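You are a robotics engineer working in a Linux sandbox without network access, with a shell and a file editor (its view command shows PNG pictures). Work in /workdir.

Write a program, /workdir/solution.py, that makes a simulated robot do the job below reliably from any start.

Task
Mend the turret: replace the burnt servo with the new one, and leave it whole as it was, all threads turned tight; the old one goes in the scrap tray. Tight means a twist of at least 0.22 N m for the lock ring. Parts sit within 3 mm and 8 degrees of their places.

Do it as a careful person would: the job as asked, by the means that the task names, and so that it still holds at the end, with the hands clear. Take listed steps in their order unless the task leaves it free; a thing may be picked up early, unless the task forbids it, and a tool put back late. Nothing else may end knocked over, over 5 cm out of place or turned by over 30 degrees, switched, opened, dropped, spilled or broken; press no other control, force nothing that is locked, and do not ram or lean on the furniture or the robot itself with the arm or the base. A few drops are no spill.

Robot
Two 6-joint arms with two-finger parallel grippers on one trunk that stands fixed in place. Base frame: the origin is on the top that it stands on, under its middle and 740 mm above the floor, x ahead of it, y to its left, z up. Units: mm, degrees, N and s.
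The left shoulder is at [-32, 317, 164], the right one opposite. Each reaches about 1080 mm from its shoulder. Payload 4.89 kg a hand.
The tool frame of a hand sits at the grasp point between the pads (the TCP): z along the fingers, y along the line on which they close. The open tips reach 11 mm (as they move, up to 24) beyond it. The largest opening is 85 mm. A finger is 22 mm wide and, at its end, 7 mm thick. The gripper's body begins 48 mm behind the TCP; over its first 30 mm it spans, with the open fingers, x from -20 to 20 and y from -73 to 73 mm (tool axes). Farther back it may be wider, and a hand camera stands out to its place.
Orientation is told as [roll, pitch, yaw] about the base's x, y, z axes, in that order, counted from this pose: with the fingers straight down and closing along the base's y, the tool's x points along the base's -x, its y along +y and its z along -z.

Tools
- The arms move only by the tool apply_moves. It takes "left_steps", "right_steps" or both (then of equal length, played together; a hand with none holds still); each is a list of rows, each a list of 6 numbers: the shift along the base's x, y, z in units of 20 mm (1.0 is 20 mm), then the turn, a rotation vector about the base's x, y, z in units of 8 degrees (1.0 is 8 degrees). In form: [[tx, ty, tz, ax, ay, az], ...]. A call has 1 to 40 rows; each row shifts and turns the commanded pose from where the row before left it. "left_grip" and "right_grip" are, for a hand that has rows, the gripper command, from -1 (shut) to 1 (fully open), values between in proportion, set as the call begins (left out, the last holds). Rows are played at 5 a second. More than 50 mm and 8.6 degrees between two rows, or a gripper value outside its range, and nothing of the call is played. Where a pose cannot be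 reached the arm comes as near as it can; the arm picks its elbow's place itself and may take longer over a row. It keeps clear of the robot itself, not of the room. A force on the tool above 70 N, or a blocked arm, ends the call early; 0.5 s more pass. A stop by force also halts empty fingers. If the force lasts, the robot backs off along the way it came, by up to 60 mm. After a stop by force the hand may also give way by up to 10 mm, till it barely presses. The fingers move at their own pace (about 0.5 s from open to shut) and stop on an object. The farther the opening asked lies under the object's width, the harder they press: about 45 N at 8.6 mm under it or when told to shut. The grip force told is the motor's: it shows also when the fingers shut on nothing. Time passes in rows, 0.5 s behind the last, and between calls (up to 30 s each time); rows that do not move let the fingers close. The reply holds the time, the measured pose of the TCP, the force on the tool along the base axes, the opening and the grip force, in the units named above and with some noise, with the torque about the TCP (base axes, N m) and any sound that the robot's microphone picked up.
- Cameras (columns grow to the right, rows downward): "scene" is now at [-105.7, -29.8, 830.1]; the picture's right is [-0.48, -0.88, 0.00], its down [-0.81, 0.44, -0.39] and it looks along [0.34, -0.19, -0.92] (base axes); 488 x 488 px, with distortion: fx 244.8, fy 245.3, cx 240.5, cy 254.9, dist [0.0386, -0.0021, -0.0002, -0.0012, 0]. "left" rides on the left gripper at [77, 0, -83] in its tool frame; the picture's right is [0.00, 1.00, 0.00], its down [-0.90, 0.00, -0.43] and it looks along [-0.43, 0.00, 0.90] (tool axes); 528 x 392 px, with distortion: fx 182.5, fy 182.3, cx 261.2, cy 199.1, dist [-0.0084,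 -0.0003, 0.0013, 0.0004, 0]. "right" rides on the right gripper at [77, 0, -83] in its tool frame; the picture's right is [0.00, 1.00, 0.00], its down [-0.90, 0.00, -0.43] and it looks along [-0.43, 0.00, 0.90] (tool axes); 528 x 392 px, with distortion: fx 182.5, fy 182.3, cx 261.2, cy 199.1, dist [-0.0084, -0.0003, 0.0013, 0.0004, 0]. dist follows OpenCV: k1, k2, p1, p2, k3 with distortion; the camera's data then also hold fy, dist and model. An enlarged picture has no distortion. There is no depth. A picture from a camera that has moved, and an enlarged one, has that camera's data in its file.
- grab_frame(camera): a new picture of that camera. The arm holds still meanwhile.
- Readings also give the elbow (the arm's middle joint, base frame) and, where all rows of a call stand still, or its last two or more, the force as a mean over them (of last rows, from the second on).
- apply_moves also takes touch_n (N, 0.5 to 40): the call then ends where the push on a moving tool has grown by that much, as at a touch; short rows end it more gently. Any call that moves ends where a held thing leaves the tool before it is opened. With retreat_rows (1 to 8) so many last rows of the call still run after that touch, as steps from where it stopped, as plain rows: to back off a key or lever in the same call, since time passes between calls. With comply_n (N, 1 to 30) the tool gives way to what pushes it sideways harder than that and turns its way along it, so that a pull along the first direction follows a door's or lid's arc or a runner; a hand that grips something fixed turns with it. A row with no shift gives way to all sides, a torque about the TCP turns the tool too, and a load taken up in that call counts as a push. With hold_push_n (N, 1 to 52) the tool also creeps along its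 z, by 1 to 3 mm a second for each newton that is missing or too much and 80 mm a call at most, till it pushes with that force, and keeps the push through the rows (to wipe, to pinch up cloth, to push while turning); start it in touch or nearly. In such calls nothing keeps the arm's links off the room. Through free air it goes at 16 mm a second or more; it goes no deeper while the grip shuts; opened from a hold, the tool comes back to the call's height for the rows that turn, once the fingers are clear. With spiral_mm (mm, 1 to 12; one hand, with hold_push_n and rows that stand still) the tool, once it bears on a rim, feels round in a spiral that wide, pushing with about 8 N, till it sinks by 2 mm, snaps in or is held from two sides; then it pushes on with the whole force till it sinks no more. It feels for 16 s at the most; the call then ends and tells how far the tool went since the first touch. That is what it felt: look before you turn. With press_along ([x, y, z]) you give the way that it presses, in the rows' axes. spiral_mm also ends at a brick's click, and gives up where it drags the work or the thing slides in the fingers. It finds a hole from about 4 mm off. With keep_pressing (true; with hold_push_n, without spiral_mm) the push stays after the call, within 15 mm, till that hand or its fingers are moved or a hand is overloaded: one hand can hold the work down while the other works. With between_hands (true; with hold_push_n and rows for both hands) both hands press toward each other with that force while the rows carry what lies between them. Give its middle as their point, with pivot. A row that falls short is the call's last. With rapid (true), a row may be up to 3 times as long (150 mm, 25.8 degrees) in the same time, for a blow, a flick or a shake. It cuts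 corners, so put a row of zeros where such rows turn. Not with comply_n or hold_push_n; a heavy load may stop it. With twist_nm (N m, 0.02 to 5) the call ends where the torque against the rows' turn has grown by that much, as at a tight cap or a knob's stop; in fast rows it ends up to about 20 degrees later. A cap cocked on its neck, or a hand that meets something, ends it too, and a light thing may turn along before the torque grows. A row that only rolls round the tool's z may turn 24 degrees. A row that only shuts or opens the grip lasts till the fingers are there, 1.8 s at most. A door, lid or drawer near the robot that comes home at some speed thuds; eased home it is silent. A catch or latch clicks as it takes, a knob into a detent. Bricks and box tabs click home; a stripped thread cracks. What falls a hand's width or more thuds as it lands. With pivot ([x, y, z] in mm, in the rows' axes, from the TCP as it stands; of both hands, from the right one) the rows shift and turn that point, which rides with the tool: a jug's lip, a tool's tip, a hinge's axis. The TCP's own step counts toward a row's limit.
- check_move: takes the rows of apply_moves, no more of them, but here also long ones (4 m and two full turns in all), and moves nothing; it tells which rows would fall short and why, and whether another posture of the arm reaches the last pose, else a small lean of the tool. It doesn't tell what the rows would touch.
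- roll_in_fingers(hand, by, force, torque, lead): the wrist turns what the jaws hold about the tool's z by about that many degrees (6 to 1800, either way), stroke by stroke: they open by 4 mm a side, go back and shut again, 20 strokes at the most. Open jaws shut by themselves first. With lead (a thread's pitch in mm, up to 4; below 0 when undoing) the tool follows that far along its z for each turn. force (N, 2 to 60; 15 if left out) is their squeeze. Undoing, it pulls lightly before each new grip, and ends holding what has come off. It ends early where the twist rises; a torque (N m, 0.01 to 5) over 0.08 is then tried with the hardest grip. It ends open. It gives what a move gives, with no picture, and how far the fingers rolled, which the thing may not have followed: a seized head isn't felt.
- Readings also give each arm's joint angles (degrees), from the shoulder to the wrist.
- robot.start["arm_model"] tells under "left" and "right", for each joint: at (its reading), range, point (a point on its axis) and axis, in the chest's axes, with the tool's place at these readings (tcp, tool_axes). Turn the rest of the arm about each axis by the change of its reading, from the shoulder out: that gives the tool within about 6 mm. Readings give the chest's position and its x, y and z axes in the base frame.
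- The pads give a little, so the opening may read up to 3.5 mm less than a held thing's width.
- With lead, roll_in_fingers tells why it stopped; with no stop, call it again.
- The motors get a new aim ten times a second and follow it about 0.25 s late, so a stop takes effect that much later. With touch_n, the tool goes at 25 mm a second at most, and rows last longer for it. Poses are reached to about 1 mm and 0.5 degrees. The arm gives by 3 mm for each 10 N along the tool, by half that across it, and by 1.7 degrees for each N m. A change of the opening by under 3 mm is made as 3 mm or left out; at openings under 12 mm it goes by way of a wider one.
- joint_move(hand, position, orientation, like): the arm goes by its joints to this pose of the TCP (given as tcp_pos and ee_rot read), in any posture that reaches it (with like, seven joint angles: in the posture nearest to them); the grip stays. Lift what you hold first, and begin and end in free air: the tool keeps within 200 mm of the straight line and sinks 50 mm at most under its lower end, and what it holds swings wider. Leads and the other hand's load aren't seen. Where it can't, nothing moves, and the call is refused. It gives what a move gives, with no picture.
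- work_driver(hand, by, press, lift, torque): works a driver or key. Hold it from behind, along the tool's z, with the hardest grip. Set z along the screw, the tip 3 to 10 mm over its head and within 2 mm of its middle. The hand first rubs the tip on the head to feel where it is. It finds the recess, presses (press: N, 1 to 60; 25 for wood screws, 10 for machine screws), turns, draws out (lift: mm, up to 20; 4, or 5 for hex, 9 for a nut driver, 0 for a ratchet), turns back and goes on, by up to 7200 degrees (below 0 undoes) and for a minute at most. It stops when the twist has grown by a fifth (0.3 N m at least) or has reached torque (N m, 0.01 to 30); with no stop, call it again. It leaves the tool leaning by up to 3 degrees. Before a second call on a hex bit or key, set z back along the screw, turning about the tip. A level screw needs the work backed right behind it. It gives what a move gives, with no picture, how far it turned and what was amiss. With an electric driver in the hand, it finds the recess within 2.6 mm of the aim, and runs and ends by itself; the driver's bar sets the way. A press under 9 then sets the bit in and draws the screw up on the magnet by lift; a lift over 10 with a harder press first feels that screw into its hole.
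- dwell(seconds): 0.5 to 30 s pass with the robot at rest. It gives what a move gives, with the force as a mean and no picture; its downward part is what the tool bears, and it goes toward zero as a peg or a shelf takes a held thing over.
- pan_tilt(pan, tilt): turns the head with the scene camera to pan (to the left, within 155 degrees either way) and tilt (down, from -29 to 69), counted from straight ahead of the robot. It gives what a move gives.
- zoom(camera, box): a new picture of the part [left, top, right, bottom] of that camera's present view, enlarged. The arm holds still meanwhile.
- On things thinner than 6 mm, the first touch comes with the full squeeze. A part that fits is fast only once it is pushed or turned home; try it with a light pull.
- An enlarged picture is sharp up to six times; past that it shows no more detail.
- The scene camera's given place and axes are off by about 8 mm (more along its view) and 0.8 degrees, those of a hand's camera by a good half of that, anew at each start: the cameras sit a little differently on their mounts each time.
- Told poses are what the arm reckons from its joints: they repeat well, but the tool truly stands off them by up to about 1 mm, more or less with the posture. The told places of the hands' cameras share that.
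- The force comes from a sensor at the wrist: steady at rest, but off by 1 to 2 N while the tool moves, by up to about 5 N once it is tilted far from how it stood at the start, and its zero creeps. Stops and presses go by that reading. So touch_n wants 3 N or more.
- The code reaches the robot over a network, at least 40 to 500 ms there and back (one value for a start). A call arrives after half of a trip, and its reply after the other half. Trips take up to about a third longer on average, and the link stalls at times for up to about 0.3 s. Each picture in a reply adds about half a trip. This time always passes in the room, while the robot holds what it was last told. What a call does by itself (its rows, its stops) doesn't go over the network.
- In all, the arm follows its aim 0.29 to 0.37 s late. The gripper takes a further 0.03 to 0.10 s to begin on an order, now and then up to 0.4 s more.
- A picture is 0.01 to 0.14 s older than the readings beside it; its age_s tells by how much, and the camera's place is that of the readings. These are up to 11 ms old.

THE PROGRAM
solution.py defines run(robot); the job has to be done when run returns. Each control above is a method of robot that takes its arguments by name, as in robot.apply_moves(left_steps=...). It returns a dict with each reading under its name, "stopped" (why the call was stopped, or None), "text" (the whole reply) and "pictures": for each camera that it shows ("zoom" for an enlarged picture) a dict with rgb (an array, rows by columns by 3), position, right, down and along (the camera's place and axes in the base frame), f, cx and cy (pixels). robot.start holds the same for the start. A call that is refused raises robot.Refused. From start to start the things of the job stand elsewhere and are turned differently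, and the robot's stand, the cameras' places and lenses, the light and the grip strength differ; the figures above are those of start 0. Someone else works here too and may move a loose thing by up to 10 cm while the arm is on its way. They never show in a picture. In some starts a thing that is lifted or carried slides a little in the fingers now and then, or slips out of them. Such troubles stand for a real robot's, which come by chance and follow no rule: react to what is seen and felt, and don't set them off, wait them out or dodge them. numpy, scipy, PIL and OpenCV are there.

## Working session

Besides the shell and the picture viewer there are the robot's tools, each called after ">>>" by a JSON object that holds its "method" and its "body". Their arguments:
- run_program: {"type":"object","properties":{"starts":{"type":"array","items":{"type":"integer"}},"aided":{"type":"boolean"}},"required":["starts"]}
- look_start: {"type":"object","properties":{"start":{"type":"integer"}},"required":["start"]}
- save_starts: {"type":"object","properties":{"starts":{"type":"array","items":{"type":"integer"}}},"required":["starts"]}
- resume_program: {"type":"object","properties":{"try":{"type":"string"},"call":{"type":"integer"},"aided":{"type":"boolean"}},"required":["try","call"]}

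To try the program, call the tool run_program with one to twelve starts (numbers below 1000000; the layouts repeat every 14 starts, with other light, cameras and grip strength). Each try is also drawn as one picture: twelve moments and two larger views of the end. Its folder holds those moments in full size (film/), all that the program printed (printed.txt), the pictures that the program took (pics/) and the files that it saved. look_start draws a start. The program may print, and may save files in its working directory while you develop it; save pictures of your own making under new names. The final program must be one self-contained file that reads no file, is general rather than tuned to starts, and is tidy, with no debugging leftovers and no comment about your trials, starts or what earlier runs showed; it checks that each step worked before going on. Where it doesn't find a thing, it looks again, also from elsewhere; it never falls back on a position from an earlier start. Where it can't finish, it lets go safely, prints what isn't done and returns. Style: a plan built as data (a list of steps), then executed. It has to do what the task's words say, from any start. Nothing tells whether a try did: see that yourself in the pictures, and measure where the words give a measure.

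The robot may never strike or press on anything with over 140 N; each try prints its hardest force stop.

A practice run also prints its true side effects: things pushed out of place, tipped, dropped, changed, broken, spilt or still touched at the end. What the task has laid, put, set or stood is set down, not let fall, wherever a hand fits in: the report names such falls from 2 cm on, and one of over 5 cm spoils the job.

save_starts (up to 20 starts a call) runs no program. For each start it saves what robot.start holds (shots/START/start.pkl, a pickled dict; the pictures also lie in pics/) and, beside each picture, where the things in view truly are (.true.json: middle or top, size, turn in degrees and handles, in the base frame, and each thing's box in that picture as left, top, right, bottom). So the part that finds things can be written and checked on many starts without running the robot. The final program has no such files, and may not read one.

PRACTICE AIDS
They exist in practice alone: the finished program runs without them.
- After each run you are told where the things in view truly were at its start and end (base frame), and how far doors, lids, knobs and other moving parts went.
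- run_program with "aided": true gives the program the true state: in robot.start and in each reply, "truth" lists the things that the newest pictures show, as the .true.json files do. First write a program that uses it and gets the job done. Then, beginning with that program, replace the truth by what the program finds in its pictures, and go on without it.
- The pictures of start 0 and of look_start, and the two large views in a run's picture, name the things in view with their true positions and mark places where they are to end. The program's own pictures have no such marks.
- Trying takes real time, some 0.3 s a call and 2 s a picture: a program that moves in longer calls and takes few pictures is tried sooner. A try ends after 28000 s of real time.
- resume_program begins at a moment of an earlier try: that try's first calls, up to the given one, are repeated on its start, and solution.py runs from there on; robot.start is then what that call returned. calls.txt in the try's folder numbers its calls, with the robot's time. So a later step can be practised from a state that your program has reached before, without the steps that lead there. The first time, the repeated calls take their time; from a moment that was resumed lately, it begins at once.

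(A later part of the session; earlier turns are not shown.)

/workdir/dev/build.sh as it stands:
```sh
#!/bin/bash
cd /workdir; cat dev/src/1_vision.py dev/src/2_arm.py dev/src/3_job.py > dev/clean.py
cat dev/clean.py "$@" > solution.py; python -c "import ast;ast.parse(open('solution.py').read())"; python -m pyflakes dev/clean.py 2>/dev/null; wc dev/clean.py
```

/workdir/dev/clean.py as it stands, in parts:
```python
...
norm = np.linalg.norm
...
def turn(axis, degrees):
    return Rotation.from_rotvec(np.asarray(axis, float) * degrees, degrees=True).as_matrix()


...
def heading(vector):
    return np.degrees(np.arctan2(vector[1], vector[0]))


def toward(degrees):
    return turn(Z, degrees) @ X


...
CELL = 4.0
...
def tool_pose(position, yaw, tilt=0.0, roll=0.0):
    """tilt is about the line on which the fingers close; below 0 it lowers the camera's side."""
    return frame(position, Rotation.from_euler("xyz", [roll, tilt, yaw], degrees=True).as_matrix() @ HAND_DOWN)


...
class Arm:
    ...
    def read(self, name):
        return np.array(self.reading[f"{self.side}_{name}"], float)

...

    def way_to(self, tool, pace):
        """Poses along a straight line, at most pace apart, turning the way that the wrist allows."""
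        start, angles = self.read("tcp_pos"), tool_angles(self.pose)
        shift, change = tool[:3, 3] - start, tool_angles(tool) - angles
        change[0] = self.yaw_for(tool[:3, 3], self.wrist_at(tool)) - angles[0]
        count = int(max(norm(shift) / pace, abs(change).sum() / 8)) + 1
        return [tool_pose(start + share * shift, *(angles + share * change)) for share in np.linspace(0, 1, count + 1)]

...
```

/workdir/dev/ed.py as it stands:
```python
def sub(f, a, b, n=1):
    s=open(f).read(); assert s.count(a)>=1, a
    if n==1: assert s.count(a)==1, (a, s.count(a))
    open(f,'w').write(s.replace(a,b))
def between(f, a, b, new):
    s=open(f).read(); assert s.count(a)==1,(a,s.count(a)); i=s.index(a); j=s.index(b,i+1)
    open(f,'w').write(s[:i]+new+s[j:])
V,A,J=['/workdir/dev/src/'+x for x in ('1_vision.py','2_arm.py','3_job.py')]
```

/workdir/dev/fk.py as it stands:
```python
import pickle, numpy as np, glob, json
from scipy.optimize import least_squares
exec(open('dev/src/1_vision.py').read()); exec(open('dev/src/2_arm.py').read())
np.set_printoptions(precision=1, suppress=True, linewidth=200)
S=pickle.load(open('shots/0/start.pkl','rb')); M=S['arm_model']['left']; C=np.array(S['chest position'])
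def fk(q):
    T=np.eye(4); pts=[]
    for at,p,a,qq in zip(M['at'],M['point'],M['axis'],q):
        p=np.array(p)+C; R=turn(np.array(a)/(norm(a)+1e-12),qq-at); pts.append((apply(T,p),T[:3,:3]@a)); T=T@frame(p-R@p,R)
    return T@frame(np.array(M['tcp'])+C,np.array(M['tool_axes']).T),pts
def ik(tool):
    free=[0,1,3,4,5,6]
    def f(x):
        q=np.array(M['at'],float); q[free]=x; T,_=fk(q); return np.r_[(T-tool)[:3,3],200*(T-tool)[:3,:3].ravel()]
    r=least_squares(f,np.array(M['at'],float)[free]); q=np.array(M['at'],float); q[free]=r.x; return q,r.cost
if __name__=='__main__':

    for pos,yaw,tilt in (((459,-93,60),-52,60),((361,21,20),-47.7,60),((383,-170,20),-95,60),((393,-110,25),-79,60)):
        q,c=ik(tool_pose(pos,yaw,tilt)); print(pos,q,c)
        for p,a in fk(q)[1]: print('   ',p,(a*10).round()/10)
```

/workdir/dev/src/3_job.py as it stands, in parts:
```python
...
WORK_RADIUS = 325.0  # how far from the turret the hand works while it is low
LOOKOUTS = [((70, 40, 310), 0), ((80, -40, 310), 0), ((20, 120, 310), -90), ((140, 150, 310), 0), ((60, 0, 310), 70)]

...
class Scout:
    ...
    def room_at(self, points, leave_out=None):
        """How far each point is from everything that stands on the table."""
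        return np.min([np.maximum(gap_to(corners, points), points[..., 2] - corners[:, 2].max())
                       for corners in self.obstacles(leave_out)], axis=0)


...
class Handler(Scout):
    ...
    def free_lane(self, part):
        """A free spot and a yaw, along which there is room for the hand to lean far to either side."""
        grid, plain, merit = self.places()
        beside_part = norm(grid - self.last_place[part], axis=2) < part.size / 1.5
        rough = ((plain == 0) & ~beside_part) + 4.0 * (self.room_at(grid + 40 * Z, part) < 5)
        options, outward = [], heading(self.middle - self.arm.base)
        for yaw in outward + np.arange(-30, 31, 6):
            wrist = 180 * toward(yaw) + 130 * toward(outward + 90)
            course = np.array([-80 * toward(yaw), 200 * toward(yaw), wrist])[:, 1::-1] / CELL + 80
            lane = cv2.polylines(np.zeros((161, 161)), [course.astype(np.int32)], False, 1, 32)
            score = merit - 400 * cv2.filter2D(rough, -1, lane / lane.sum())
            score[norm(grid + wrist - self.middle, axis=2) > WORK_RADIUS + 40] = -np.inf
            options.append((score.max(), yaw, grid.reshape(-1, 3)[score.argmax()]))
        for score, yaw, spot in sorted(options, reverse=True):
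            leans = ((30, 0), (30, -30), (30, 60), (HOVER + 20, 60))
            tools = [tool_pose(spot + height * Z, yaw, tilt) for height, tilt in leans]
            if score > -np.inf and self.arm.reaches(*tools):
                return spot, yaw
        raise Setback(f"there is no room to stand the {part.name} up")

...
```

>>> {"method": "run_program", "body": {"starts": [0,13,2,15], "aided": true}}

```text
start 0: the program ran to its end; ended at 1101 s after 697 calls; force stops 0; side effects: none; picture: runs/026_start0/film.png
truly, at the start (base frame, mm): new servo middle [164.0, -328.0, 24.0], turned 107.0 degrees; scanner head middle [233.0, -313.0, 75.0], turned -90.0 degrees; lock ring middle [235.0, -305.0, 42.0], turned -90.0 degrees; burnt servo middle [235.0, -305.0, 44.0], turned -90.0 degrees; scrap tray top [169.0, -118.0, 4.0], turned -113.0 degrees; leaflet middle [557.0, -404.0, 133.0], turned -92.0 degrees; red-topped wall middle [372.0, 104.0, 23.0], turned -90.0 degrees; red-topped wall middle [326.0, 104.0, 23.0], turned -90.0 degrees; green-topped wall middle [280.0, 104.0, 23.0], turned -90.0 degrees; red-topped wall middle [234.0, 104.0, 23.0], turned -90.0 degrees; red-topped wall middle [188.0, 104.0, 23.0], turned -90.0 degrees; red scrap tray middle [169.0, -118.0, 13.0], turned -113.0 degrees
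truly, at the end (base frame, mm): new servo middle [235.0, -305.0, 44.0], turned -91.0 degrees; scanner head middle [233.0, -314.0, 75.0], turned -89.0 degrees; lock ring middle [235.0, -305.0, 42.0], turned -14.0 degrees; burnt servo middle [172.0, -126.0, 12.0], turned 157.0 degrees; scrap tray top [169.0, -118.0, 4.0], turned -113.0 degrees; red scrap tray middle [169.0, -118.0, 13.0], turned -113.0 degrees; red-topped wall middle [188.0, 104.0, 23.0], turned -90.0 degrees; red-topped wall middle [234.0, 104.0, 23.0], turned -90.0 degrees; green-topped wall middle [280.0, 104.0, 23.0], turned -90.0 degrees; red-topped wall middle [326.0, 104.0, 23.0], turned -90.0 degrees; red-topped wall middle [372.0, 104.0, 23.0], turned -90.0 degrees
 err [0.1 0.1 0.4] tyaw -14.0 ttilt 0
  907 == put the head back on
  913   lane (array([323.1, -77. ,   0. ]), np.float64(-46.42117728717953))
  919   still #121 q[0.74] scanner head [ 349.5 -310.5   16.6] yaw -179 up [-0. -0. -1.] err [ 1.2  0.5 -2.4] tyaw -89.0 ttilt 180
  928  PICK #122 q[0.79, 0.84] scanner head [0.5 0. ] w 48.0 err [ 0.9  0.5 -2. ] tyaw -89.0 ttilt 180
  951   EXAM [123, 124] #124 q[0.83] scanner head [323.1 -77.4  15.3] yaw 133 up [ 0.  0. -1.] err [ 0.3 -0.7 -1.7] tyaw -137.0 ttilt 180
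  958   still #125 q[0.97] scanner head [323.5 -77.4  15. ] yaw 133 up [ 0.  0. -1.] err [ 0.7 -0.7 -2. ] tyaw -137.0 ttilt 180
  967  PICK #126 q[0.77, 0.64] scanner head [-46.9 -30. ] w 48.0 err [ 0.2  0.4 -1.1] tyaw -137.0 ttilt 180
  990   EXAM [127, 128] #128 q[0.82] scanner head [324.3 -77.4  15.8] yaw -50 up [1. 0. 0.] err [-0.8  0.7 -0.9] tyaw -137.0 ttilt 90
  997   still #129 q[0.86] scanner head [324.8 -77.6  14.8] yaw -50 up [1. 0. 0.] err [-0.3  0.5 -1.9] tyaw -137.0 ttilt 90
 1009  PICK #130 q[0.87, 0.85] scanner head [-46.7 -29.4] w 48.0 err [-0.4  0.7 -1.1] tyaw -137.0 ttilt 89
 1023   still #131 q[0.64] scanner head [323.7 -77.6  17.2] yaw -47 up [0. 0. 1.] err [-0.4 -0.4  0.2] tyaw -137.0 ttilt 0
 1030   spot [ 363.1 -305.     0. ]
 1034   still #133 q[0.93] scanner head [324.2 -77.2  16.6] yaw -47 up [0. 0. 1.] err [-0.  -0.  -0.4] tyaw -137.0 ttilt 0
 1043  PICK #134 q[0.92, 0.88] scanner head [43.3  0. ] w 28.9 err [-0.1 -0.1 -0. ] tyaw -137.0 ttilt 0
 1058   still #135 q[0.89] scanner head [ 363.3 -305.7   18.9] yaw -90 up [0. 0. 1.] err [ 0.4  0.  -0.1] tyaw 180.0 ttilt 0
 1063   still #136 q[0.72] scanner head [ 363.4 -305.4   18.7] yaw -90 up [0. 0. 1.] err [ 0.4  0.3 -0.3] tyaw 180.0 ttilt 0
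 1072  PICK #137 q[0.83, 0.9] scanner head [-90.5   0. ] w 48.0 err [0.6 0.3 0.4] tyaw 180.0 ttilt 0
 1078   inhand #138 q[0.98, 0.98, 0.08] [ 0.2 -0.2 13.4] err [0.  0.2 0.5] tyaw -90.0 ttilt 0
 1088   inserted gap 0.2 [-0.8  0.   0.9] [233.0, -314.0, 75.0]
 1094  SEATED #140 q[0.86, 0.86, 0.16, 0.64, 0.64, 0.19] [ 0.1 -0.4 -0.1] err [ 0.8  0.6 -0.1] tyaw -89.0 ttilt 0
 1094 == see that the burnt servo still lies in the tray
 1098   still #141 q[0.99] scrap tray [ 168.5 -118.2   11.3] yaw 67 up [0. 0. 1.] err [-0.5 -0.2 -1.7] tyaw -113.0 ttilt 0
 1098   still #142 q[0.94] burnt servo [ 172.  -126.7   10.4] yaw 156 up [-0. -1.  0.] err [-0.  -0.7 -1.6] tyaw 157.0 ttilt 90
 1098 == draw the hand back
The turret is mended.
real 1327  1101

start 13: the program ran to its end; ended at 1103 s after 610 calls; force stops 0; side effects: none; picture: runs/026_start13/film.png
truly, at the start (base frame, mm): new servo middle [235.0, -437.0, 24.0], turned 101.0 degrees; scanner head middle [233.0, -313.0, 75.0], turned -90.0 degrees; lock ring middle [235.0, -305.0, 42.0], turned -90.0 degrees; scrap tray top [190.0, -136.0, 4.0], turned -110.0 degrees; leaflet middle [560.0, -395.0, 133.0], turned -90.0 degrees; red-topped wall middle [372.0, 104.0, 23.0], turned -90.0 degrees; red-topped wall middle [326.0, 104.0, 23.0], turned -90.0 degrees; green-topped wall middle [280.0, 104.0, 23.0], turned -90.0 degrees; red scrap tray middle [190.0, -136.0, 13.0], turned -110.0 degrees; red-topped wall middle [234.0, 104.0, 23.0], turned -90.0 degrees; red-topped wall middle [188.0, 104.0, 23.0], turned -90.0 degrees
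truly, at the end (base frame, mm): new servo middle [235.0, -305.0, 44.0], turned -90.0 degrees; scanner head middle [233.0, -313.0, 75.0], turned -90.0 degrees; lock ring middle [235.0, -305.0, 43.0], turned 142.0 degrees; burnt servo middle [191.0, -143.0, 26.0], turned -20.0 degrees; scrap tray top [190.0, -136.0, 4.0], turned -110.0 degrees; red scrap tray middle [190.0, -136.0, 13.0], turned -110.0 degrees; red-topped wall middle [234.0, 104.0, 23.0], turned -90.0 degrees; red-topped wall middle [188.0, 104.0, 23.0], turned -90.0 degrees; green-topped wall middle [280.0, 104.0, 23.0], turned -90.0 degrees; red-topped wall middle [326.0, 104.0, 23.0], turned -90.0 degrees; red-topped wall middle [372.0, 104.0, 23.0], turned -90.0 degrees; leaflet middle [560.0, -395.0, 133.0], turned -90.0 degrees
-60 up [-1.  0.  0.] err [ 0.3 -0.   0.5] tyaw -151.0 ttilt 90
  846   sight #90 q[0.94] scanner head [334.4 -98.4  13.5] yaw -60 up [-1.  0.  0.] err [ 0.4 -0.4  0.2] tyaw -151.0 ttilt 90
  864   EXAM [91, 92, 93] #93 q[0.89] scanner head [334.2 -98.2  13.6] yaw 103 up [-1.  0. -0.] err [ 0.2 -0.2  0.3] tyaw -151.0 ttilt 90
  874   lane (array([ 395.2, -173. ,    0. ]), np.float64(-94.41006396824662))
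  882   still #95 q[0.85] scanner head [334.2 -98.1  13.6] yaw 103 up [-1.  0. -0.] err [ 0.2 -0.1  0.3] tyaw -151.0 ttilt 90
  895  PICK #96 q[0.77, 0.86] scanner head [29.5  0. ] w 34.0 err [-0.5  0.5 -0.4] tyaw -150.0 ttilt 89
  927   EXAM [97, 98, 99] #99 q[0.9] scanner head [ 395.4 -173.6   13.3] yaw 62 up [-1.  0. -0.] err [ 0.4 -0.6 -0. ] tyaw 176.0 ttilt 90
put the head back on: a pose is out of reach
  947   lane (array([339.2, -97. ,   0. ]), np.float64(-82.41006396824662))
  956   still #101 q[0.78] scanner head [ 395.6 -173.4   13.6] yaw 62 up [-1.  0. -0.] err [ 0.5 -0.4  0.3] tyaw 176.0 ttilt 90
  967  PICK #102 q[0.72, 0.91] scanner head [85.9  0. ] w 48.0 err [-0.3 -0.4 -0.5] tyaw 176.0 ttilt 90
 1001   EXAM [103, 104, 105] #105 q[0.87] scanner head [339.9 -96.9  13.5] yaw 82 up [-1.  0. -0.] err [-0.1  0.1  0.2] tyaw -172.0 ttilt 90
 1011   still #106 q[0.82] scanner head [340.6 -97.8  14.2] yaw 82 up [-1.  0. -0.] err [ 0.6 -0.8  0.9] tyaw -172.0 ttilt 90
 1024  PICK #107 q[0.7, 0.78] scanner head [-82.2  60. ] w 48.0 err [ 0.5 -1.9  1.7] tyaw -173.0 ttilt 90
 1040   still #108 q[0.95] scanner head [ 340.7 -104.7   17.5] yaw -78 up [0. 0. 1.] err [ 0.4 -0.1  0.5] tyaw -168.0 ttilt 0
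 1050   still #109 q[0.69] scanner head [ 341.  -104.9   17.4] yaw -78 up [0. 0. 1.] err [ 0.6 -0.2  0.4] tyaw -168.0 ttilt 0
 1061  PICK #110 q[0.72, 0.76] scanner head [101.9   0. ] w 48.0 err [ 0.3 -0.1  0.7] tyaw -168.0 ttilt 0
 1073   inhand #111 q[0.91, 0.91, 0.91] [ 0.1  0.2 12.6] err [0.7 0.2 1. ] tyaw -90.0 ttilt 1
 1084   inserted gap 0.9 [-0.1 -0.6  0.4] [233.0, -313.0, 75.0]
 1091  SEATED #113 q[0.86, 0.86, 0.86, 0.44, 0.44, 0.45] [-1.8 -0.7  0.4] err [-1.1 -0.6  0.4] tyaw -90.0 ttilt 0
 1091 == see that the burnt servo still lies in the tray
 1100   still #114 q[0.97] scrap tray [ 190.6 -136.6   12.1] yaw 71 up [0. 0. 1.] err [ 0.6 -0.6 -0.9] tyaw -110.0 ttilt 0
 1100   still #115 q[0.99] burnt servo [ 191.6 -143.1   24.5] yaw -19 up [0. 0. 1.] err [ 0.6 -0.1 -1.5] tyaw -20.0 ttilt 0
 1100 == draw the hand back
The turret is mended.
real 1247  1103

start 2: the program ran to its end; ended at 1026 s after 621 calls; force stops 0; side effects: none; picture: runs/026_start2/film.png
truly, at the start (base frame, mm): new servo middle [365.0, -399.0, 24.0], turned 76.0 degrees; scanner head middle [233.0, -313.0, 75.0], turned -90.0 degrees; lock ring middle [235.0, -305.0, 42.0], turned -90.0 degrees; burnt servo middle [235.0, -305.0, 44.0], turned -90.0 degrees; scrap tray top [263.0, -137.0, 4.0], turned -76.0 degrees; leaflet middle [547.0, -387.0, 133.0], turned -83.0 degrees; red-topped wall middle [372.0, 104.0, 23.0], turned -90.0 degrees; red-topped wall middle [326.0, 104.0, 23.0], turned -90.0 degrees; red scrap tray middle [263.0, -137.0, 13.0], turned -76.0 degrees; green-topped wall middle [280.0, 104.0, 23.0], turned -90.0 degrees; red-topped wall middle [234.0, 104.0, 23.0], turned -90.0 degrees; red-topped wall middle [188.0, 104.0, 23.0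], turned -90.0 degrees
truly, at the end (base frame, mm): new servo middle [235.0, -305.0, 44.0], turned -90.0 degrees; scanner head middle [234.0, -313.0, 75.0], turned -90.0 degrees; lock ring middle [235.0, -305.0, 43.0], turned 96.0 degrees; burnt servo middle [262.0, -140.0, 26.0], turned -166.0 degrees; scrap tray top [262.0, -139.0, 4.0], turned -76.0 degrees; red scrap tray middle [262.0, -139.0, 13.0], turned -76.0 degrees; red-topped wall middle [326.0, 104.0, 23.0], turned -90.0 degrees; green-topped wall middle [280.0, 104.0, 23.0], turned -90.0 degrees; red-topped wall middle [372.0, 104.0, 23.0], turned -90.0 degrees; red-topped wall middle [234.0, 104.0, 23.0], turned -90.0 degrees; red-topped wall middle [188.0, 104.0, 23.0], turned -90.0 degrees; leaflet middle [597.0, -372.0, 133.0], turned -92.0 degrees
  856   EXAM [104, 105, 106] #106 q[0.74] scanner head [ 339.6 -303.    16.5] yaw -138 up [ 0.  0. -1.] err [-0.1  0.1 -2.5] tyaw -48.0 ttilt 180
  864   lane (array([270.5,  -8.9,   0. ]), np.float64(-46.470198460171744))
  871   still #108 q[0.64] scanner head [ 340.7 -302.1   16.6] yaw -138 up [ 0.  0. -1.] err [ 1.   1.  -2.4] tyaw -48.0 ttilt 180
  880  PICK #109 q[0.63, 0.83] scanner head [42.  0.] w 48.1 err [-0.1 -0.2 -2.2] tyaw -48.0 ttilt 180
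  904   EXAM [110] #110 q[0.79] scanner head UNKNOWN
  904   sight #112 q[0.72] scanner head [269.2 -10.4  15.6] yaw 134 up [ 0.  0. -1.] err [-0.6 -0.6 -1.4] tyaw -137.0 ttilt 180
  911   sight #114 q[0.83] scanner head [269.6  -9.2  16.2] yaw 133 up [ 0.  0. -1.] err [-0.3  0.6 -0.8] tyaw -137.0 ttilt 180
  915   EXAM [115] #115 q[0.77] scanner head [269.6  -9.2  16.2] yaw 133 up [ 0.  0. -1.] err [-0.3  0.6 -0.8] tyaw -137.0 ttilt 180
  921   still #116 q[0.99] scanner head [269.8 -10.   14.9] yaw 133 up [ 0.  0. -1.] err [-0.1 -0.2 -2.1] tyaw -137.0 ttilt 180
  931  PICK #117 q[0.71, 0.67] scanner head [-46.6 -30. ] w 48.1 err [-0.2  0.4 -0.8] tyaw -136.0 ttilt 180
  954   EXAM [118, 119] #119 q[0.82] scanner head [270.5  -9.8  15.1] yaw -38 up [ 1. -0.  0.] err [-0.5  0.2 -1.6] tyaw -137.0 ttilt 90
  961   still #120 q[0.86] scanner head [270.8 -10.   14.4] yaw -38 up [ 1. -0.  0.] err [-0.2  0.  -2.3] tyaw -137.0 ttilt 90
  970  PICK #121 q[0.79, 0.88] scanner head [-46.8 -29.5] w 48.1 err [-0.2  0.6 -1.2] tyaw -136.0 ttilt 90
  986   still #122 q[0.68] scanner head [270.4  -8.5  17.3] yaw -47 up [0. 0. 1.] err [-0.8  0.7  0.3] tyaw -137.0 ttilt 0
  990   still #123 q[0.76] scanner head [270.8  -8.8  16.5] yaw -47 up [0. 0. 1.] err [-0.4  0.5 -0.5] tyaw -137.0 ttilt 0
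  999  PICK #124 q[0.86, 0.93] scanner head [-47.   0.] w 48.5 err [-0.9 -0.1  0.3] tyaw -137.0 ttilt 2
 1007   inhand #125 q[0.97, 0.97, 0.05] [-0.4  0.  12.7] err [-0.  -0.2  0.2] tyaw -90.0 ttilt 1
 1013   inserted gap 0.3 [0.5 1.3 1.1] [234.0, -313.0, 75.0]
 1019  SEATED #127 q[0.86, 0.86, 0.87, 0.66, 0.66, 0.38] [ 0.5  0.1 -0.1] err [-0.4  0.3 -0.1] tyaw -90.0 ttilt 0
 1019 == see that the burnt servo still lies in the tray
 1024   still #128 q[0.98] scrap tray [ 261.1 -139.1   11. ] yaw 104 up [0. 0. 1.] err [-0.9 -0.1 -2. ] tyaw -76.0 ttilt 0
 1024   still #129 q[0.95] burnt servo [ 261.1 -139.7   23.9] yaw -166 up [0. 0. 1.] err [-0.9  0.3 -2.1] tyaw -166.0 ttilt 0
 1024 == draw the hand back
The turret is mended.
real 1229  1026

start 15: the program ran to its end; ended at 884 s after 523 calls; force stops 0; side effects: none; picture: runs/026_start15/film.png
truly, at the start (base frame, mm): new servo middle [432.0, -308.0, 24.0], turned -164.0 degrees; scanner head middle [283.0, -313.0, 75.0], turned -90.0 degrees; lock ring middle [285.0, -305.0, 42.0], turned -90.0 degrees; burnt servo middle [285.0, -305.0, 44.0], turned -90.0 degrees; scrap tray top [248.0, -101.0, 4.0], turned -97.0 degrees; red-topped wall middle [422.0, 104.0, 23.0], turned -90.0 degrees; red-topped wall middle [376.0, 104.0, 23.0], turned -90.0 degrees; leaflet middle [594.0, -343.0, 133.0], turned -84.0 degrees; green-topped wall middle [330.0, 104.0, 23.0], turned -90.0 degrees; folded orange t-shirt middle [-30.0, -876.0, 52.0], turned 171.0 degrees; folded orange t-shirt middle [-24.0, -877.0, 31.0], turned 172.0 degrees; red-topped wall middle [284.0, 104.0, 23.0], turned -90.0 degrees; folded orange t-shirt middle [-22.0, -869.0, 10.0], turned 169.0 degrees; leaflet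 middle [587.0, 330.0, 133.0], turned -90.0 degrees
truly, at the end (base frame, mm): new servo middle [285.0, -305.0, 44.0], turned -90.0 degrees; scanner head middle [284.0, -313.0, 75.0], turned -90.0 degrees; lock ring middle [285.0, -305.0, 43.0], turned -25.0 degrees; burnt servo middle [248.0, -104.0, 21.0], turned 173.0 degrees; scrap tray top [248.0, -101.0, 4.0], turned -97.0 degrees; red scrap tray middle [248.0, -101.0, 13.0], turned -97.0 degrees; red-topped wall middle [284.0, 104.0, 23.0], turned -90.0 degrees; green-topped wall middle [330.0, 104.0, 23.0], turned -90.0 degrees; red-topped wall middle [238.0, 104.0, 23.0], turned -90.0 degrees; red-topped wall middle [376.0, 104.0, 23.0], turned -90.0 degrees; red-topped wall middle [422.0, 104.0, 23.0], turned -90.0 degrees; leaflet middle [594.0, -343.0, 133.0], turned -84.0 degrees
.0] yaw -82.0 tilt 90
put the head back on: the part slipped out of the fingers
  710   sight #87 q[0.42, 0.48] scanner head none at [ 285.1 -317.1   15. ]
  710   sight #88 q[0.38, 0.45] scanner head none at [249.1 -93.1  15. ]
  710   sight #89 q[0.15, 0.18] scanner head none at [329.1  38.9  15. ]
  710   sight #90 q[0.15, 0.55] scanner head none at [685.1  54.9  15. ]
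  728   sight #92 q[0.6, 0.53] scanner head none at [ 289.1 -309.1   15. ]
  728   sight #93 q[0.78] scanner head [ 463.8 -210.4   16.6] yaw 8 up [1. 0. 0.] err [-0.2 -0.4 -0.1] tyaw -82.0 ttilt 90
  737   sight #95 q[0.73] scanner head [ 463.  -211.    17.1] yaw 9 up [1. 0. 0.] err [-1.  -1.   0.4] tyaw -82.0 ttilt 90
  746   EXAM [96, 97] #97 q[0.71] scanner head [ 463.7 -210.1   15.5] yaw 2 up [1. 0. 0.] err [-0.3 -0.1 -1.2] tyaw -82.0 ttilt 90
  753   lane (array([ 401.1, -129.1,    0. ]), np.float64(-84.75327138396452))
  760   still #99 q[0.63] scanner head [ 463.8 -210.3   14.2] yaw 2 up [1. 0. 0.] err [-0.3 -0.3 -2.5] tyaw -82.0 ttilt 90
  769  PICK #100 q[0.72, 0.82] scanner head [8.6 0. ] w 48.0 err [-0.4 -0.4 -1.4] tyaw -82.0 ttilt 90
  801   EXAM [101, 102, 103] #103 q[0.81] scanner head [ 401.2 -128.9   15.5] yaw 176 up [ 1. -0.  0.] err [ 0.2  0.1 -1.2] tyaw 5.0 ttilt 90
  811   still #104 q[0.68] scanner head [ 402.  -128.3   15.3] yaw 176 up [ 1. -0.  0.] err [ 1.   0.7 -1.4] tyaw 5.0 ttilt 90
  822  PICK #105 q[0.47, 0.51] scanner head [-84.5  60. ] w 48.0 err [ 0.6 -0.5 -0.1] tyaw 5.0 ttilt 90
  836   still #106 q[0.87] scanner head [ 400.6 -130.1   16.6] yaw 96 up [0. 0. 1.] err [-0.2 -0.8 -0.4] tyaw 6.0 ttilt 0
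  844   still #107 q[0.77] scanner head [ 400.7 -128.8   16.5] yaw 96 up [0. 0. 1.] err [-0.1  0.5 -0.5] tyaw 6.0 ttilt 0
  853  PICK #108 q[0.72, 0.91] scanner head [96.3  0. ] w 48.0 err [ 0.1  0.5 -0.6] tyaw 6.0 ttilt 1
  860   inhand #109 q[0.97, 0.97, 0.97] [ 0.8  0.2 16.8] err [ 0.2  0.2 -0.2] tyaw -89.0 ttilt 2
  870   inserted gap -0.2 [-0.1 -0.1  1.6] [283.0, -313.0, 75.0]
  876  SEATED #111 q[0.85, 0.85, 0.14, 0.64, 0.64, 0.3] [ 0.2 -0.3 -0.1] err [-0.3 -0.2 -0.1] tyaw -90.0 ttilt 0
  876 == see that the burnt servo still lies in the tray
  881   still #112 q[0.98] scrap tray [ 248.4 -101.6   11.3] yaw 83 up [0. 0. 1.] err [ 0.4 -0.6 -1.7] tyaw -97.0 ttilt 0
  881   still #113 q[0.9] burnt servo [ 248.6 -104.4   18.8] yaw 173 up [ 0.5 -0.  -0.9] err [ 0.6 -0.4 -2.2] tyaw 173.0 ttilt 149
  881 == draw the hand back
The turret is mended.
real 1032   884
```

```bash
cd /workdir && grep -n "LEAFLET\|STOP" runs/026_*/printed.txt | cut -c1-250; cut -c1-190 runs/026_start2/printed.txt | sed -n 1,125p | grep -v "stroke"
```

```text
runs/026_start2/printed.txt:58:  440 !! LEAFLET [547.0, -387.0, 133.0] [597.0, -372.0, 133.0] [ 407.7 -109.5  124.6] [ -0.2  60.  -70.4]
runs/026_start2/printed.txt:59:  440    STOP ["left joints allow a turn about the tool's z of: [160.0, -180.0]", 'the left forearm leant on something, up to 73 N', 'hardest press of base, trunk or arm so far: 72 N', 'stops so far: 1', 'stopped in row
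    0 == swing the idle arm out of the way
    0 == find the turret
   13   sight #2 q[0.67, 0.63] scanner head [ 240.2 -313.2   75.1] yaw -1 up [0. 0. 1.] err [ 5.5 -0.2  0.1] tyaw -90.0 ttilt 0
   16   sight #4 q[0.88] scanner head [ 239.7 -311.5   76. ] yaw -0 up [0. 0. 1.] err [5.  1.5 1. ] tyaw -90.0 ttilt 0
   32 == find the new servo
   32   sight #10 q[0.83] new servo [ 366.2 -400.4   22.3] yaw 76 up [0. 0. 1.] err [ 1.2 -1.4 -1.7] tyaw 76.0 ttilt 0
   40   sight #12 q[0.96] new servo [ 364.4 -399.9   22.3] yaw 77 up [0. 0. 1.] err [-0.6 -0.9 -1.7] tyaw 76.0 ttilt 0
   47   EXAM [13, 14] #14 q[0.95] new servo [ 365.  -399.1   23.3] yaw 76 up [0. 0. 1.] err [-0.  -0.1 -0.7] tyaw 76.0 ttilt 0
   47 == find the scrap tray
   47   sight #16 q[0.63, 0.61] scrap tray [ 261.5 -142.2   14.3] yaw 104 up [0. 0. 1.] err [-1.5 -5.2  1.3] tyaw -76.0 ttilt 0
   53   sight #18 q[0.95] scrap tray [ 262.1 -138.5   13.7] yaw 104 up [0. 0. 1.] err [-0.9 -1.5  0.7] tyaw -76.0 ttilt 0
   53 == take the head off
   55   spot [ 358.5 -304.9    0. ]
   60   still #20 q[0.74] scanner head [ 234.4 -312.7   74.7] yaw -0 up [0. 0. 1.] err [-0.3  0.3 -0.3] tyaw -90.0 ttilt 0
   69  PICK #21 q[0.82, 0.91] scanner head [-0.3  0. ] w 48.1 err [-0.3  0.5  0.5] tyaw -90.0 ttilt 0
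   84   still #22 q[0.9] scanner head [ 359.4 -304.6   19.1] yaw -0 up [0. 0. 1.] err [-0.3  0.4  0.1] tyaw -90.0 ttilt 0
   84 == unscrew the lock ring
   88   spot [ 146.5 -160.9    0. ]
  186 !! DROP lock ring 9 of 10 tcp [ 147.1 -160.6  104.9] -> [154.0, -176.0, 7.0] yaw -118.0 tilt 0
unscrew the lock ring: the part slipped out of the fingers
  190   sight #25 q[0.99] lock ring [ 153.2 -175.8    6.5] yaw -2 up [0. 0. 1.] err [-0.8  0.2 -0.5] tyaw -118.0 ttilt 0
  195   sight #27 q[0.96] lock ring [ 153.1 -175.4    7.3] yaw -2 up [0. 0. 1.] err [-0.9  0.6  0.3] tyaw -118.0 ttilt 0
  210   EXAM [28, 29, 30] #30 q[0.94] lock ring [ 153.8 -175.6    5.9] yaw -1 up [0. 0. 1.] err [-0.2  0.4 -1.1] tyaw -118.0 ttilt 0
  210 == put the burnt servo in the scrap tray
  226  PICK #30 q[0.94] burnt servo [-90.3   0. ] w 15.9 err [-0.7  0.1  0.5] tyaw -90.0 ttilt 0
  231   still #31 q[0.75] scrap tray [ 264.6 -137.1   11.2] yaw 104 up [0. 0. 1.] err [ 1.6 -0.1 -1.8] tyaw -76.0 ttilt 0
  240   still #32 q[0.92] burnt servo [ 261.3 -138.6   24.9] yaw -167 up [0. 0. 1.] err [-0.7 -0.6 -1.1] tyaw -166.0 ttilt 0
  240 == put the new servo in
  245   still #33 q[0.95] new servo [ 364.8 -399.4   22.9] yaw 76 up [0. 0. 1.] err [-0.2 -0.4 -1.1] tyaw 76.0 ttilt 0
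  254  PICK #34 q[0.86, 0.85] new servo [-103.5    0. ] w 15.9 err [ 0.1 -0.1  0. ] tyaw 76.0 ttilt 1
  261 !! DROP new servo 5 of 25 tcp [ 323.2 -368.6  110. ] -> [339.0, -380.0, 24.0] yaw 116.0 tilt 0
put the new servo in: the part slipped out of the fingers
  265   sight #36 q[0.98] new servo [ 338.5 -380.5   22.6] yaw 117 up [0. 0. 1.] err [-0.5 -0.5 -1.4] tyaw 116.0 ttilt 0
  270   sight #38 q[0.95] new servo [ 338.4 -380.4   22.7] yaw 117 up [0. 0. 1.] err [-0.6 -0.4 -1.3] tyaw 116.0 ttilt 0
  283   EXAM [39, 40, 41] #41 q[0.92] new servo [ 338.6 -380.    23.2] yaw 116 up [0. 0. 1.] err [-0.4  0.  -0.8] tyaw 116.0 ttilt 0
  292   still #42 q[0.99] new servo [ 338.4 -379.8   23.1] yaw 116 up [0. 0. 1.] err [-0.6  0.2 -0.9] tyaw 116.0 ttilt 0
  300  PICK #43 q[0.93, 0.86] new servo [-64.   0.] w 15.9 err [-0.9  0.1 -0.1] tyaw 116.0 ttilt 0
  308   inhand #44 q[0.75, 0.75, 0.72] [ 0.5 -0.2 27.1] err [-0.  -0.2  0.2] tyaw -90.0 ttilt 1
  320   inserted gap -0.2 [-0.2 -0.2  0.9] [235.0, -305.0, 44.0]
  326  SEATED #46 q[0.77, 0.78, 0.79, 0.5, 0.49, 0.34] [-0.  -0.6  0.1] err [-0.5 -0.5  0.6] tyaw -90.0 ttilt 0
  326 == screw the lock ring on tight
  336   still #47 q[0.9] lock ring [ 154.2 -175.6    7.2] yaw -2 up [0. 0. 1.] err [0.2 0.4 0.2] tyaw -118.0 ttilt 0
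  345  PICK #48 q[0.88, 0.88] lock ring [-150.    0.] w 58.8 err [ 0.3  0.1 -0.3] tyaw -118.0 ttilt 0
  356 !! DROP lock ring 21 of 29 tcp [ 221.  -281.2  104.4] -> [199.0, -251.0, 14.0] yaw 18.0 tilt 169
screw the lock ring on tight: the part slipped out of the fingers
  360   sight #50 q[0.62, 0.89] lock ring [ 198.2 -251.5   13.9] yaw 180 up [-0.1 -0.2 -1. ] err [-0.8 -0.5 -0.1] tyaw 18.0 ttilt 169
  366   sight #52 q[0.67, 0.9] lock ring [ 198.4 -251.    14.8] yaw -176 up [-0.  -0.1 -1. ] err [-0.6 -0.   0.8] tyaw 18.0 ttilt 169
  382   EXAM [53, 54, 55] #55 q[0.94] lock ring [ 198.6 -251.3   14.2] yaw -177 up [-0.1 -0.2 -1. ] err [-0.4 -0.3  0.2] tyaw 18.0 ttilt 169
  389   lane (array([ 402.5, -100.9,    0. ]), np.float64(-70.47019846017174))
  394   still #57 q[0.95] lock ring [ 198.3 -250.1   15. ] yaw -179 up [-0.1 -0.2 -1. ] err [-0.7  0.9  1. ] tyaw 18.0 ttilt 169
  406  PICK #58 q[0.88, 0.85] lock ring [-66.1   0. ] w 58.5 err [-0.5  0.9  0.9] tyaw 17.0 ttilt 169
  431   EXAM [59, 60] #60 q[0.89] lock ring [ 404.9 -101.7    6.2] yaw 176 up [-0.  0. -1.] err [-0.1  0.3 -0.8] tyaw 11.0 ttilt 180
  438   still #61 q[0.77] lock ring [ 404.6 -101.1    7.8] yaw 178 up [-0.  0. -1.] err [-0.4  0.9  0.8] tyaw 11.0 ttilt 180
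  440 !! LEAFLET [547.0, -387.0, 133.0] [597.0, -372.0, 133.0] [ 407.7 -109.5  124.6] [ -0.2  60.  -70.4]
  440    STOP ["left joints allow a turn about the tool's z of: [160.0, -180.0]", 'the left forearm leant on something, up to 73 N', 'hardest press of base, trunk or arm so far: 72 N', 'stop
screw the lock ring on tight: the arm met something on its way
  449   lane (array([346.5, -32.9,   0. ]), np.float64(-58.470198460171744))
  456   still #63 q[0.82] lock ring [ 404.4 -102.4    7.3] yaw 177 up [-0.  0. -1.] err [-0.6 -0.4  0.3] tyaw 11.0 ttilt 180
  465  PICK #64 q[0.77, 0.74] lock ring [60.  0.] w 57.7 err [-0.5 -0.4  0.1] tyaw 11.0 ttilt 180
  486   EXAM [65, 66] #66 q[0.89] lock ring [346.9 -32.    5.8] yaw 179 up [-0.  0. -1.] err [-0.1 -0.  -1.2] tyaw 11.0 ttilt 180
  494   still #67 q[0.78] lock ring [346.3 -31.5   7.4] yaw -178 up [-0.  0. -1.] err [-0.7  0.5  0.4] tyaw 11.0 ttilt 180
  502  PICK #68 q[0.77, 0.75] lock ring [-58.5  60. ] w 58.1 err [0.3 0.5 0.8] tyaw 12.0 ttilt 180
  525   EXAM [69, 70] #70 q[0.83] lock ring [328.6 -43.4  28.4] yaw -149 up [-0.5 -0.9  0. ] err [-0.4  0.6 -1.6] tyaw 31.0 ttilt 90
  532   still #71 q[0.98] lock ring [327.7 -42.7  28.6] yaw -149 up [-0.5 -0.9  0. ] err [-1.3  1.3 -1.4] tyaw 31.0 ttilt 90
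screw the lock ring on tight: the fingers do not get down beside the lock ring
  542   sight #73 q[0.99] lock ring [327.6 -43.   29.2] yaw 121 up [1. 0. 0.] err [-1.4  1.  -0.8] tyaw 31.0 ttilt 90
  548   sight #75 q[0.92] lock ring [328.5 -42.2  28.4] yaw -58 up [1. 0. 0.] err [-0.5  1.8 -1.6] tyaw 31.0 ttilt 90
  556   EXAM [76, 77] #77 q[0.92] lock ring [328.6 -43.5  28.4] yaw 33 up [1. 0. 0.] err [-0.4  0.5 -1.6] tyaw 31.0 ttilt 90
  562   lane (array([138.5, -56.9,   0. ]), np.float64(-94.47019846017174))
  568   still #79 q[0.96] lock ring [328.4 -43.5  29. ] yaw 34 up [1. 0. 0.] err [-0.6  0.5 -1. ] tyaw 31.0 ttilt 90
  581  PICK #80 q[0.89, 0.83] lock ring [-59.2   0. ] w 58.8 err [-0.1  0.3 -0.9] tyaw 31.0 ttilt 90
  609   EXAM [81, 82] #82 q[0.97] lock ring [108.7 -54.4  28.7] yaw 174 up [ 1.  -0.1  0. ] err [-1.3 -0.4 -1.3] tyaw 176.0 ttilt 90
  617   still #83 q[1.0] lock ring [109.1 -53.4  28.2] yaw 174 up [ 1.  -0.1  0. ] err [-0.9  0.6 -1.8] tyaw 176.0 ttilt 90
  629  PICK #84 q[0.88, 0.96] lock ring [-94.4  59.9] w 58.5 err [0.3 0.3 1. ] tyaw 174.0 ttilt 89
  644   still #85 q[0.93] lock ring [138.9 -56.5   6.5] yaw 93 up [0. 0. 1.] err [-0.1 -0.5 -0.5] tyaw 107.0 ttilt 0
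  653   still #86 q[0.9] lock ring [138.7 -56.8   7.3] yaw 93 up [0. 0. 1.] err [-0.3 -0.8  0.3] tyaw 107.0 ttilt 0
  664  PICK #87 q[0.8, 0.85] lock ring [90.  0.] w 57.7 err [-0.2 -0.7 -0.5] tyaw 107.0 ttilt 0
  671   inhand #88 q[0.82, 0.82, 0.82] [-0.5 -0.2 15.3] err [-0.7 -0.4 -0.8] tyaw 97.0 ttilt 0
  679   inserted gap 0.5 [-0.1  0.8  1.4] [235.0, -305.0, 50.0]
0.22 0.23 0.24 0.26 0.25 0.28 0.28 0.28 0.28 0.28 0.88 
  778  SEATED #90 q[0.85, 0.83, 0.84, 0.85, 0.83, 0.84] [-0.2  0.3  0.7] err [-0.6  0.4  0.8] tyaw 96.0 ttilt 0
  778 == put the head back on
  783   still #91 q[0.73] scanner head [ 359.6 -304.8   18.5] yaw -0 up [0. 0. 1.] err [-0.1  0.2 -0.5] tyaw -90.0 ttilt 0
  792  PICK #92 q[0.86, 0.94] scanner head [-0.2  0. ] w 48.5 err [-0.3  0.1  0.3] tyaw -90.0 ttilt 1
  800 !! DROP scanner head 5 of 7 tcp [ 235.  -312.9  111.6] -> [341.0, -302.0, 19.0] yaw -48.0 tilt 180
put the head back on: the part slipped out of the fingers
  804   sight #94 q[0.39, 0.59] scanner head none at [ 210.5 -336.9   15. ]
  804   sight #95 q[0.43, 0.49] scanner head none at [ 346.5 -312.9   15. ]
  804   sight #96 q[0.19, 0.23] scanner head none at [ 102.5 -392.9   15. ]
  804   sight #97 q[0.37, 0.49] scanner head none at [ 262.5 -128.9   15. ]
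  804   sight #98 q[0.0, 0.08] scanner head none at [362.5  51.1  15. ]
  827   sight #100 q[0.39, 0.49] scanner head none at [ 226.5 -308.9   15. ]
  827   sight #101 q[0.62, 0.92] scanner head [ 340.7 -303.1   14.8] yaw -137 up [-0.1 -0.  -1. ] err [ 0.9  0.1 -4.1] tyaw -48.0 ttilt 180
  840   sight #103 q[0.98] scanner head [ 339.5 -303.1   16.8] yaw -138 up [ 0.  0. -1.] err [-0.2  0.1 -2.2] tyaw -48.0 ttilt 180
  856   EXAM [104, 105, 106] #106 q[0.74] scanner head [ 339.6 -303.    16.5] yaw -138 up [ 0.  0. -1.] err [-0.1  0.1 -2.5] tyaw -48.0 ttilt 180
  864   lane (array([270.5,  -8.9,   0. ]), np.float64(-46.470198460171744))
  871   still #108 q[0.64] scanner head [ 340.7 -302.1   16.6] yaw -138 up [ 0.  0. -1.] err [ 1.   1.  -2.4] tyaw -48.0 ttilt 180
  880  PICK #109 q[0.63, 0.83] scanner head [42.  0.] w 48.1 err [-0.1 -0.2 -2.2] tyaw -48.0 ttilt 180
  904   EXAM [110] #110 q[0.79] scanner head UNKNOWN
  904   sight #112 q[0.72] scanner head [269.2 -10.4  15.6] yaw 134 up [ 0.  0. -1.] err [-0.6 -0.6 -1.4] tyaw -137.0 ttilt 180
  911   sight #114 q[0.83] scanner head [269.6  -9.2  16.2] yaw 133 up [ 0.  0. -1.] err [-0.3  0.6 -0.8] tyaw -137.0 ttilt 180
  915   EXAM [115] #115 q[0.77] scanner head [269.6  -9.2  16.2] yaw 133 up [ 0.  0. -1.] err [-0.3  0.6 -0.8] tyaw -137.0 ttilt 180
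  921   still #116 q[0.99] scanner head [269.8 -10.   14.9] yaw 133 up [ 0.  0. -1.] err [-0.1 -0.2 -2.1] tyaw -137.0 ttilt 180
  931  PICK #117 q[0.71, 0.67] scanner head [-46.6 -30. ] w 48.1 err [-0.2  0.4 -0.8] tyaw -136.0 ttilt 180
  954   EXAM [118, 119] #119 q[0.82] scanner head [270.5  -9.8  15.1] yaw -38 up [ 1. -0.  0.] err [-0.5  0.2 -1.6] tyaw -137.0 ttilt 90
  961   still #120 q[0.86] scanner head [270.8 -10.   14.4] yaw -38 up [ 1. -0.  0.] err [-0.2  0.  -2.3] tyaw -137.0 ttilt 90
  970  PICK #121 q[0.79, 0.88] scanner head [-46.8 -29.5] w 48.1 err [-0.2  0.6 -1.2] tyaw -136.0 ttilt 90
  986   still #122 q[0.68] scanner head [270.4  -8.5  17.3] yaw -47 up [0. 0. 1.] err [-0.8  0.7  0.3] tyaw -137.0 ttilt 0
  990   still #123 q[0.76] scanner head [270.8  -8.8  16.5] yaw -47 up [0. 0. 1.] err [-0.4  0.5 -0.5] tyaw -137.0 ttilt 0
  999  PICK #124 q[0.86, 0.93] scanner head [-47.   0.] w 48.5 err [-0.9 -0.1  0.3] tyaw -137.0 ttilt 2
 1007   inhand #125 q[0.97, 0.97, 0.05] [-0.4  0.  12.7] err [-0.  -0.2  0.2] tyaw -90.0 ttilt 1
 1013   inserted gap 0.3 [0.5 1.3 1.1] [234.0, -313.0, 75.0]
 1019  SEATED #127 q[0.86, 0.86, 0.87, 0.66, 0.66, 0.38] [ 0.5  0.1 -0.1] err [-0.4  0.3 -0.1] tyaw -90.0 ttilt 0
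 1019 == see that the burnt servo still lies in the tray
 1024   still #128 q[0.98] scrap tray [ 261.1 -139.1   11. ] yaw 104 up [0. 0. 1.] err [-0.9 -0.1 -2. ] tyaw -76.0 ttilt 0
 1024   still #129 q[0.95] burnt servo [ 261.1 -139.7   23.9] yaw -166 up [0. 0. 1.] err [-0.9  0.3 -2.1] tyaw -166.0 ttilt 0
 1024 == draw the hand back
```

View /workdir/runs/026_start2/film.png

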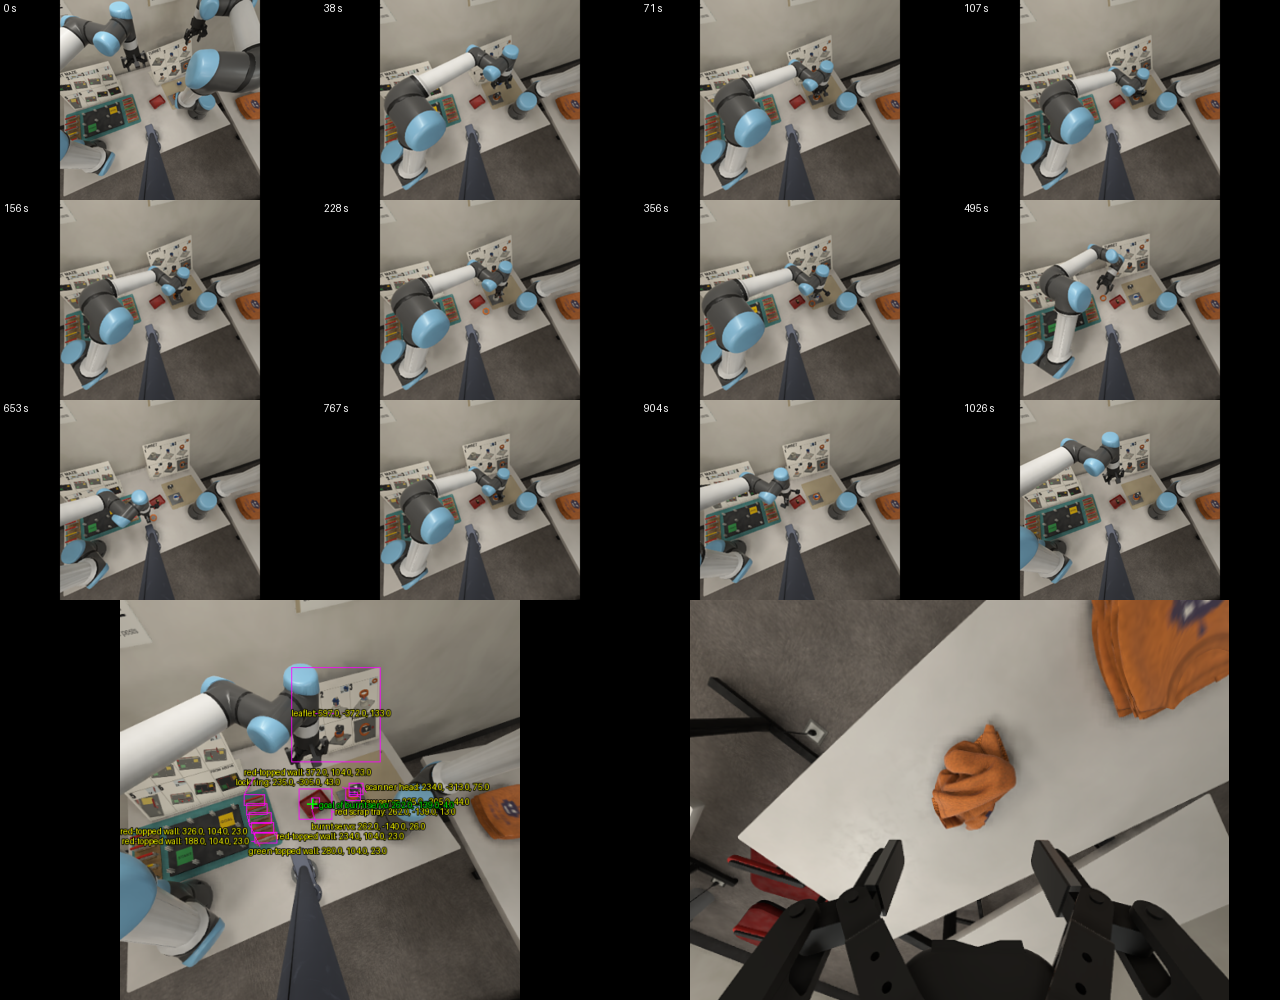

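```bash
cd /workdir && python - <<'EOF'
exec(open('dev/ed.py').read())
sub(A,'''    def way_to(self, tool, pace):''','''    def forearm_end(self, positions, yaw, tilt):
        """Seen from above, about where the forearm ends while the TCP is at these positions."""
        wrist = positions + 242 * np.sin(np.radians(tilt)) * toward(yaw) - self.base
        return self.base + wrist + 195 * wrist @ turn(Z, 118).T / norm(wrist, axis=-1, keepdims=True)

    def way_to(self, tool, pace):''')
between(J,'        beside_part = norm(grid','        for score, yaw, spot in sorted','''        rough = (plain == 0) & (norm(grid - self.last_place[part], axis=2) > part.size / 1.5)
        tall = self.room_at(grid + 40 * Z, part) < 5
        options = []
        for yaw in heading(self.middle - self.arm.base) + np.arange(-80, 21, 8):
            score = merit - 300 * share_along(rough, yaw, -130, 70) - 2000 * share_along(tall, yaw, -130, 250)
            for tilt in (-30, 60):
                score[(self.arm.forearm_end(grid, yaw, tilt) - self.middle) @ X > ROOM_BEHIND] = -np.inf
            options.append((score.max(), yaw, grid.reshape(-1, 3)[score.argmax()]))
''')
sub(J,'''LOOKOUTS = ''','''ROOM_BEHIND = 240.0  # how far behind the turret the forearm may come while it is low
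LOOKOUTS = ''')
open(V,'a').write('''

def share_along(mask, yaw, near, far):
    """For each point of a table grid, the share of a hand-wide lane through it that the mask covers."""
    ends = [tuple(70 + (end * toward(yaw)[1::-1] / CELL).astype(int)) for end in (near, far)]
    lane = cv2.line(np.zeros((141, 141)), *ends, 1, 30)
    return cv2.filter2D(mask.astype(float), -1, lane / lane.sum())
''')
EOF
cat >> dev/fk.py <<'EOF'
    class F: base=np.array([60,420,0.])
    for pos,yaw,tilt in (((459,-93,20),-52,60),((300,-60,20),-90,60),((300,-60,20),-150,60),((300,-60,20),-150,-30),((300,-60,20),-90,-30),((140,-50,20),-90,60)):
        q,c=ik(tool_pose(pos,yaw,tilt)); P=fk(q)[1]; print(pos,yaw,tilt,q,'true end',P[4][0]-60*P[4][1],'model',Arm.forearm_end(F,np.array(pos)*[1,1,0],yaw,tilt))
EOF
python dev/fk.py | tail -6; dev/build.sh dev/debug.py dev/faults.py
```

```text
(459, -93, 20) -52 60 [43.1 74.5  0.  22.8 37.6 97.7 -4.5] true end [679.  -87.2 227.3] model [667.6 -80.1   0. ]
(300, -60, 20) -90 60 [ 60.2  50.9   0.   71.1  65.6 115.5 -16. ] true end [ 434.8 -128.7  224.2] model [ 432.5 -126.5    0. ]
(300, -60, 20) -150 60 [ 71.1  37.9   0.  108.6 128.  148.2 -68.6] true end [264.7 -14.5 172.6] model [280.7 -56.6   0. ]
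(300, -60, 20) -150 -30 [  36.3   24.3    0.   115.4  126.6   62.8 -116.9] true end [436.9 208.8 252.3] model [479.7 180.5   0. ]
(300, -60, 20) -90 -30 [ 38.2  22.5   0.  134.4 176.6  66.9 -47.8] true end [341.4 266.2 196. ] model [392.3 232.8   0. ]
(140, -50, 20) -90 60 [ 72.   45.8   0.   80.9  67.9 105.5  -9.2] true end [ 301.8 -152.5  226.5] model [ 300.3 -148.5    0. ]
 1361  7810 66179 dev/clean.py
```

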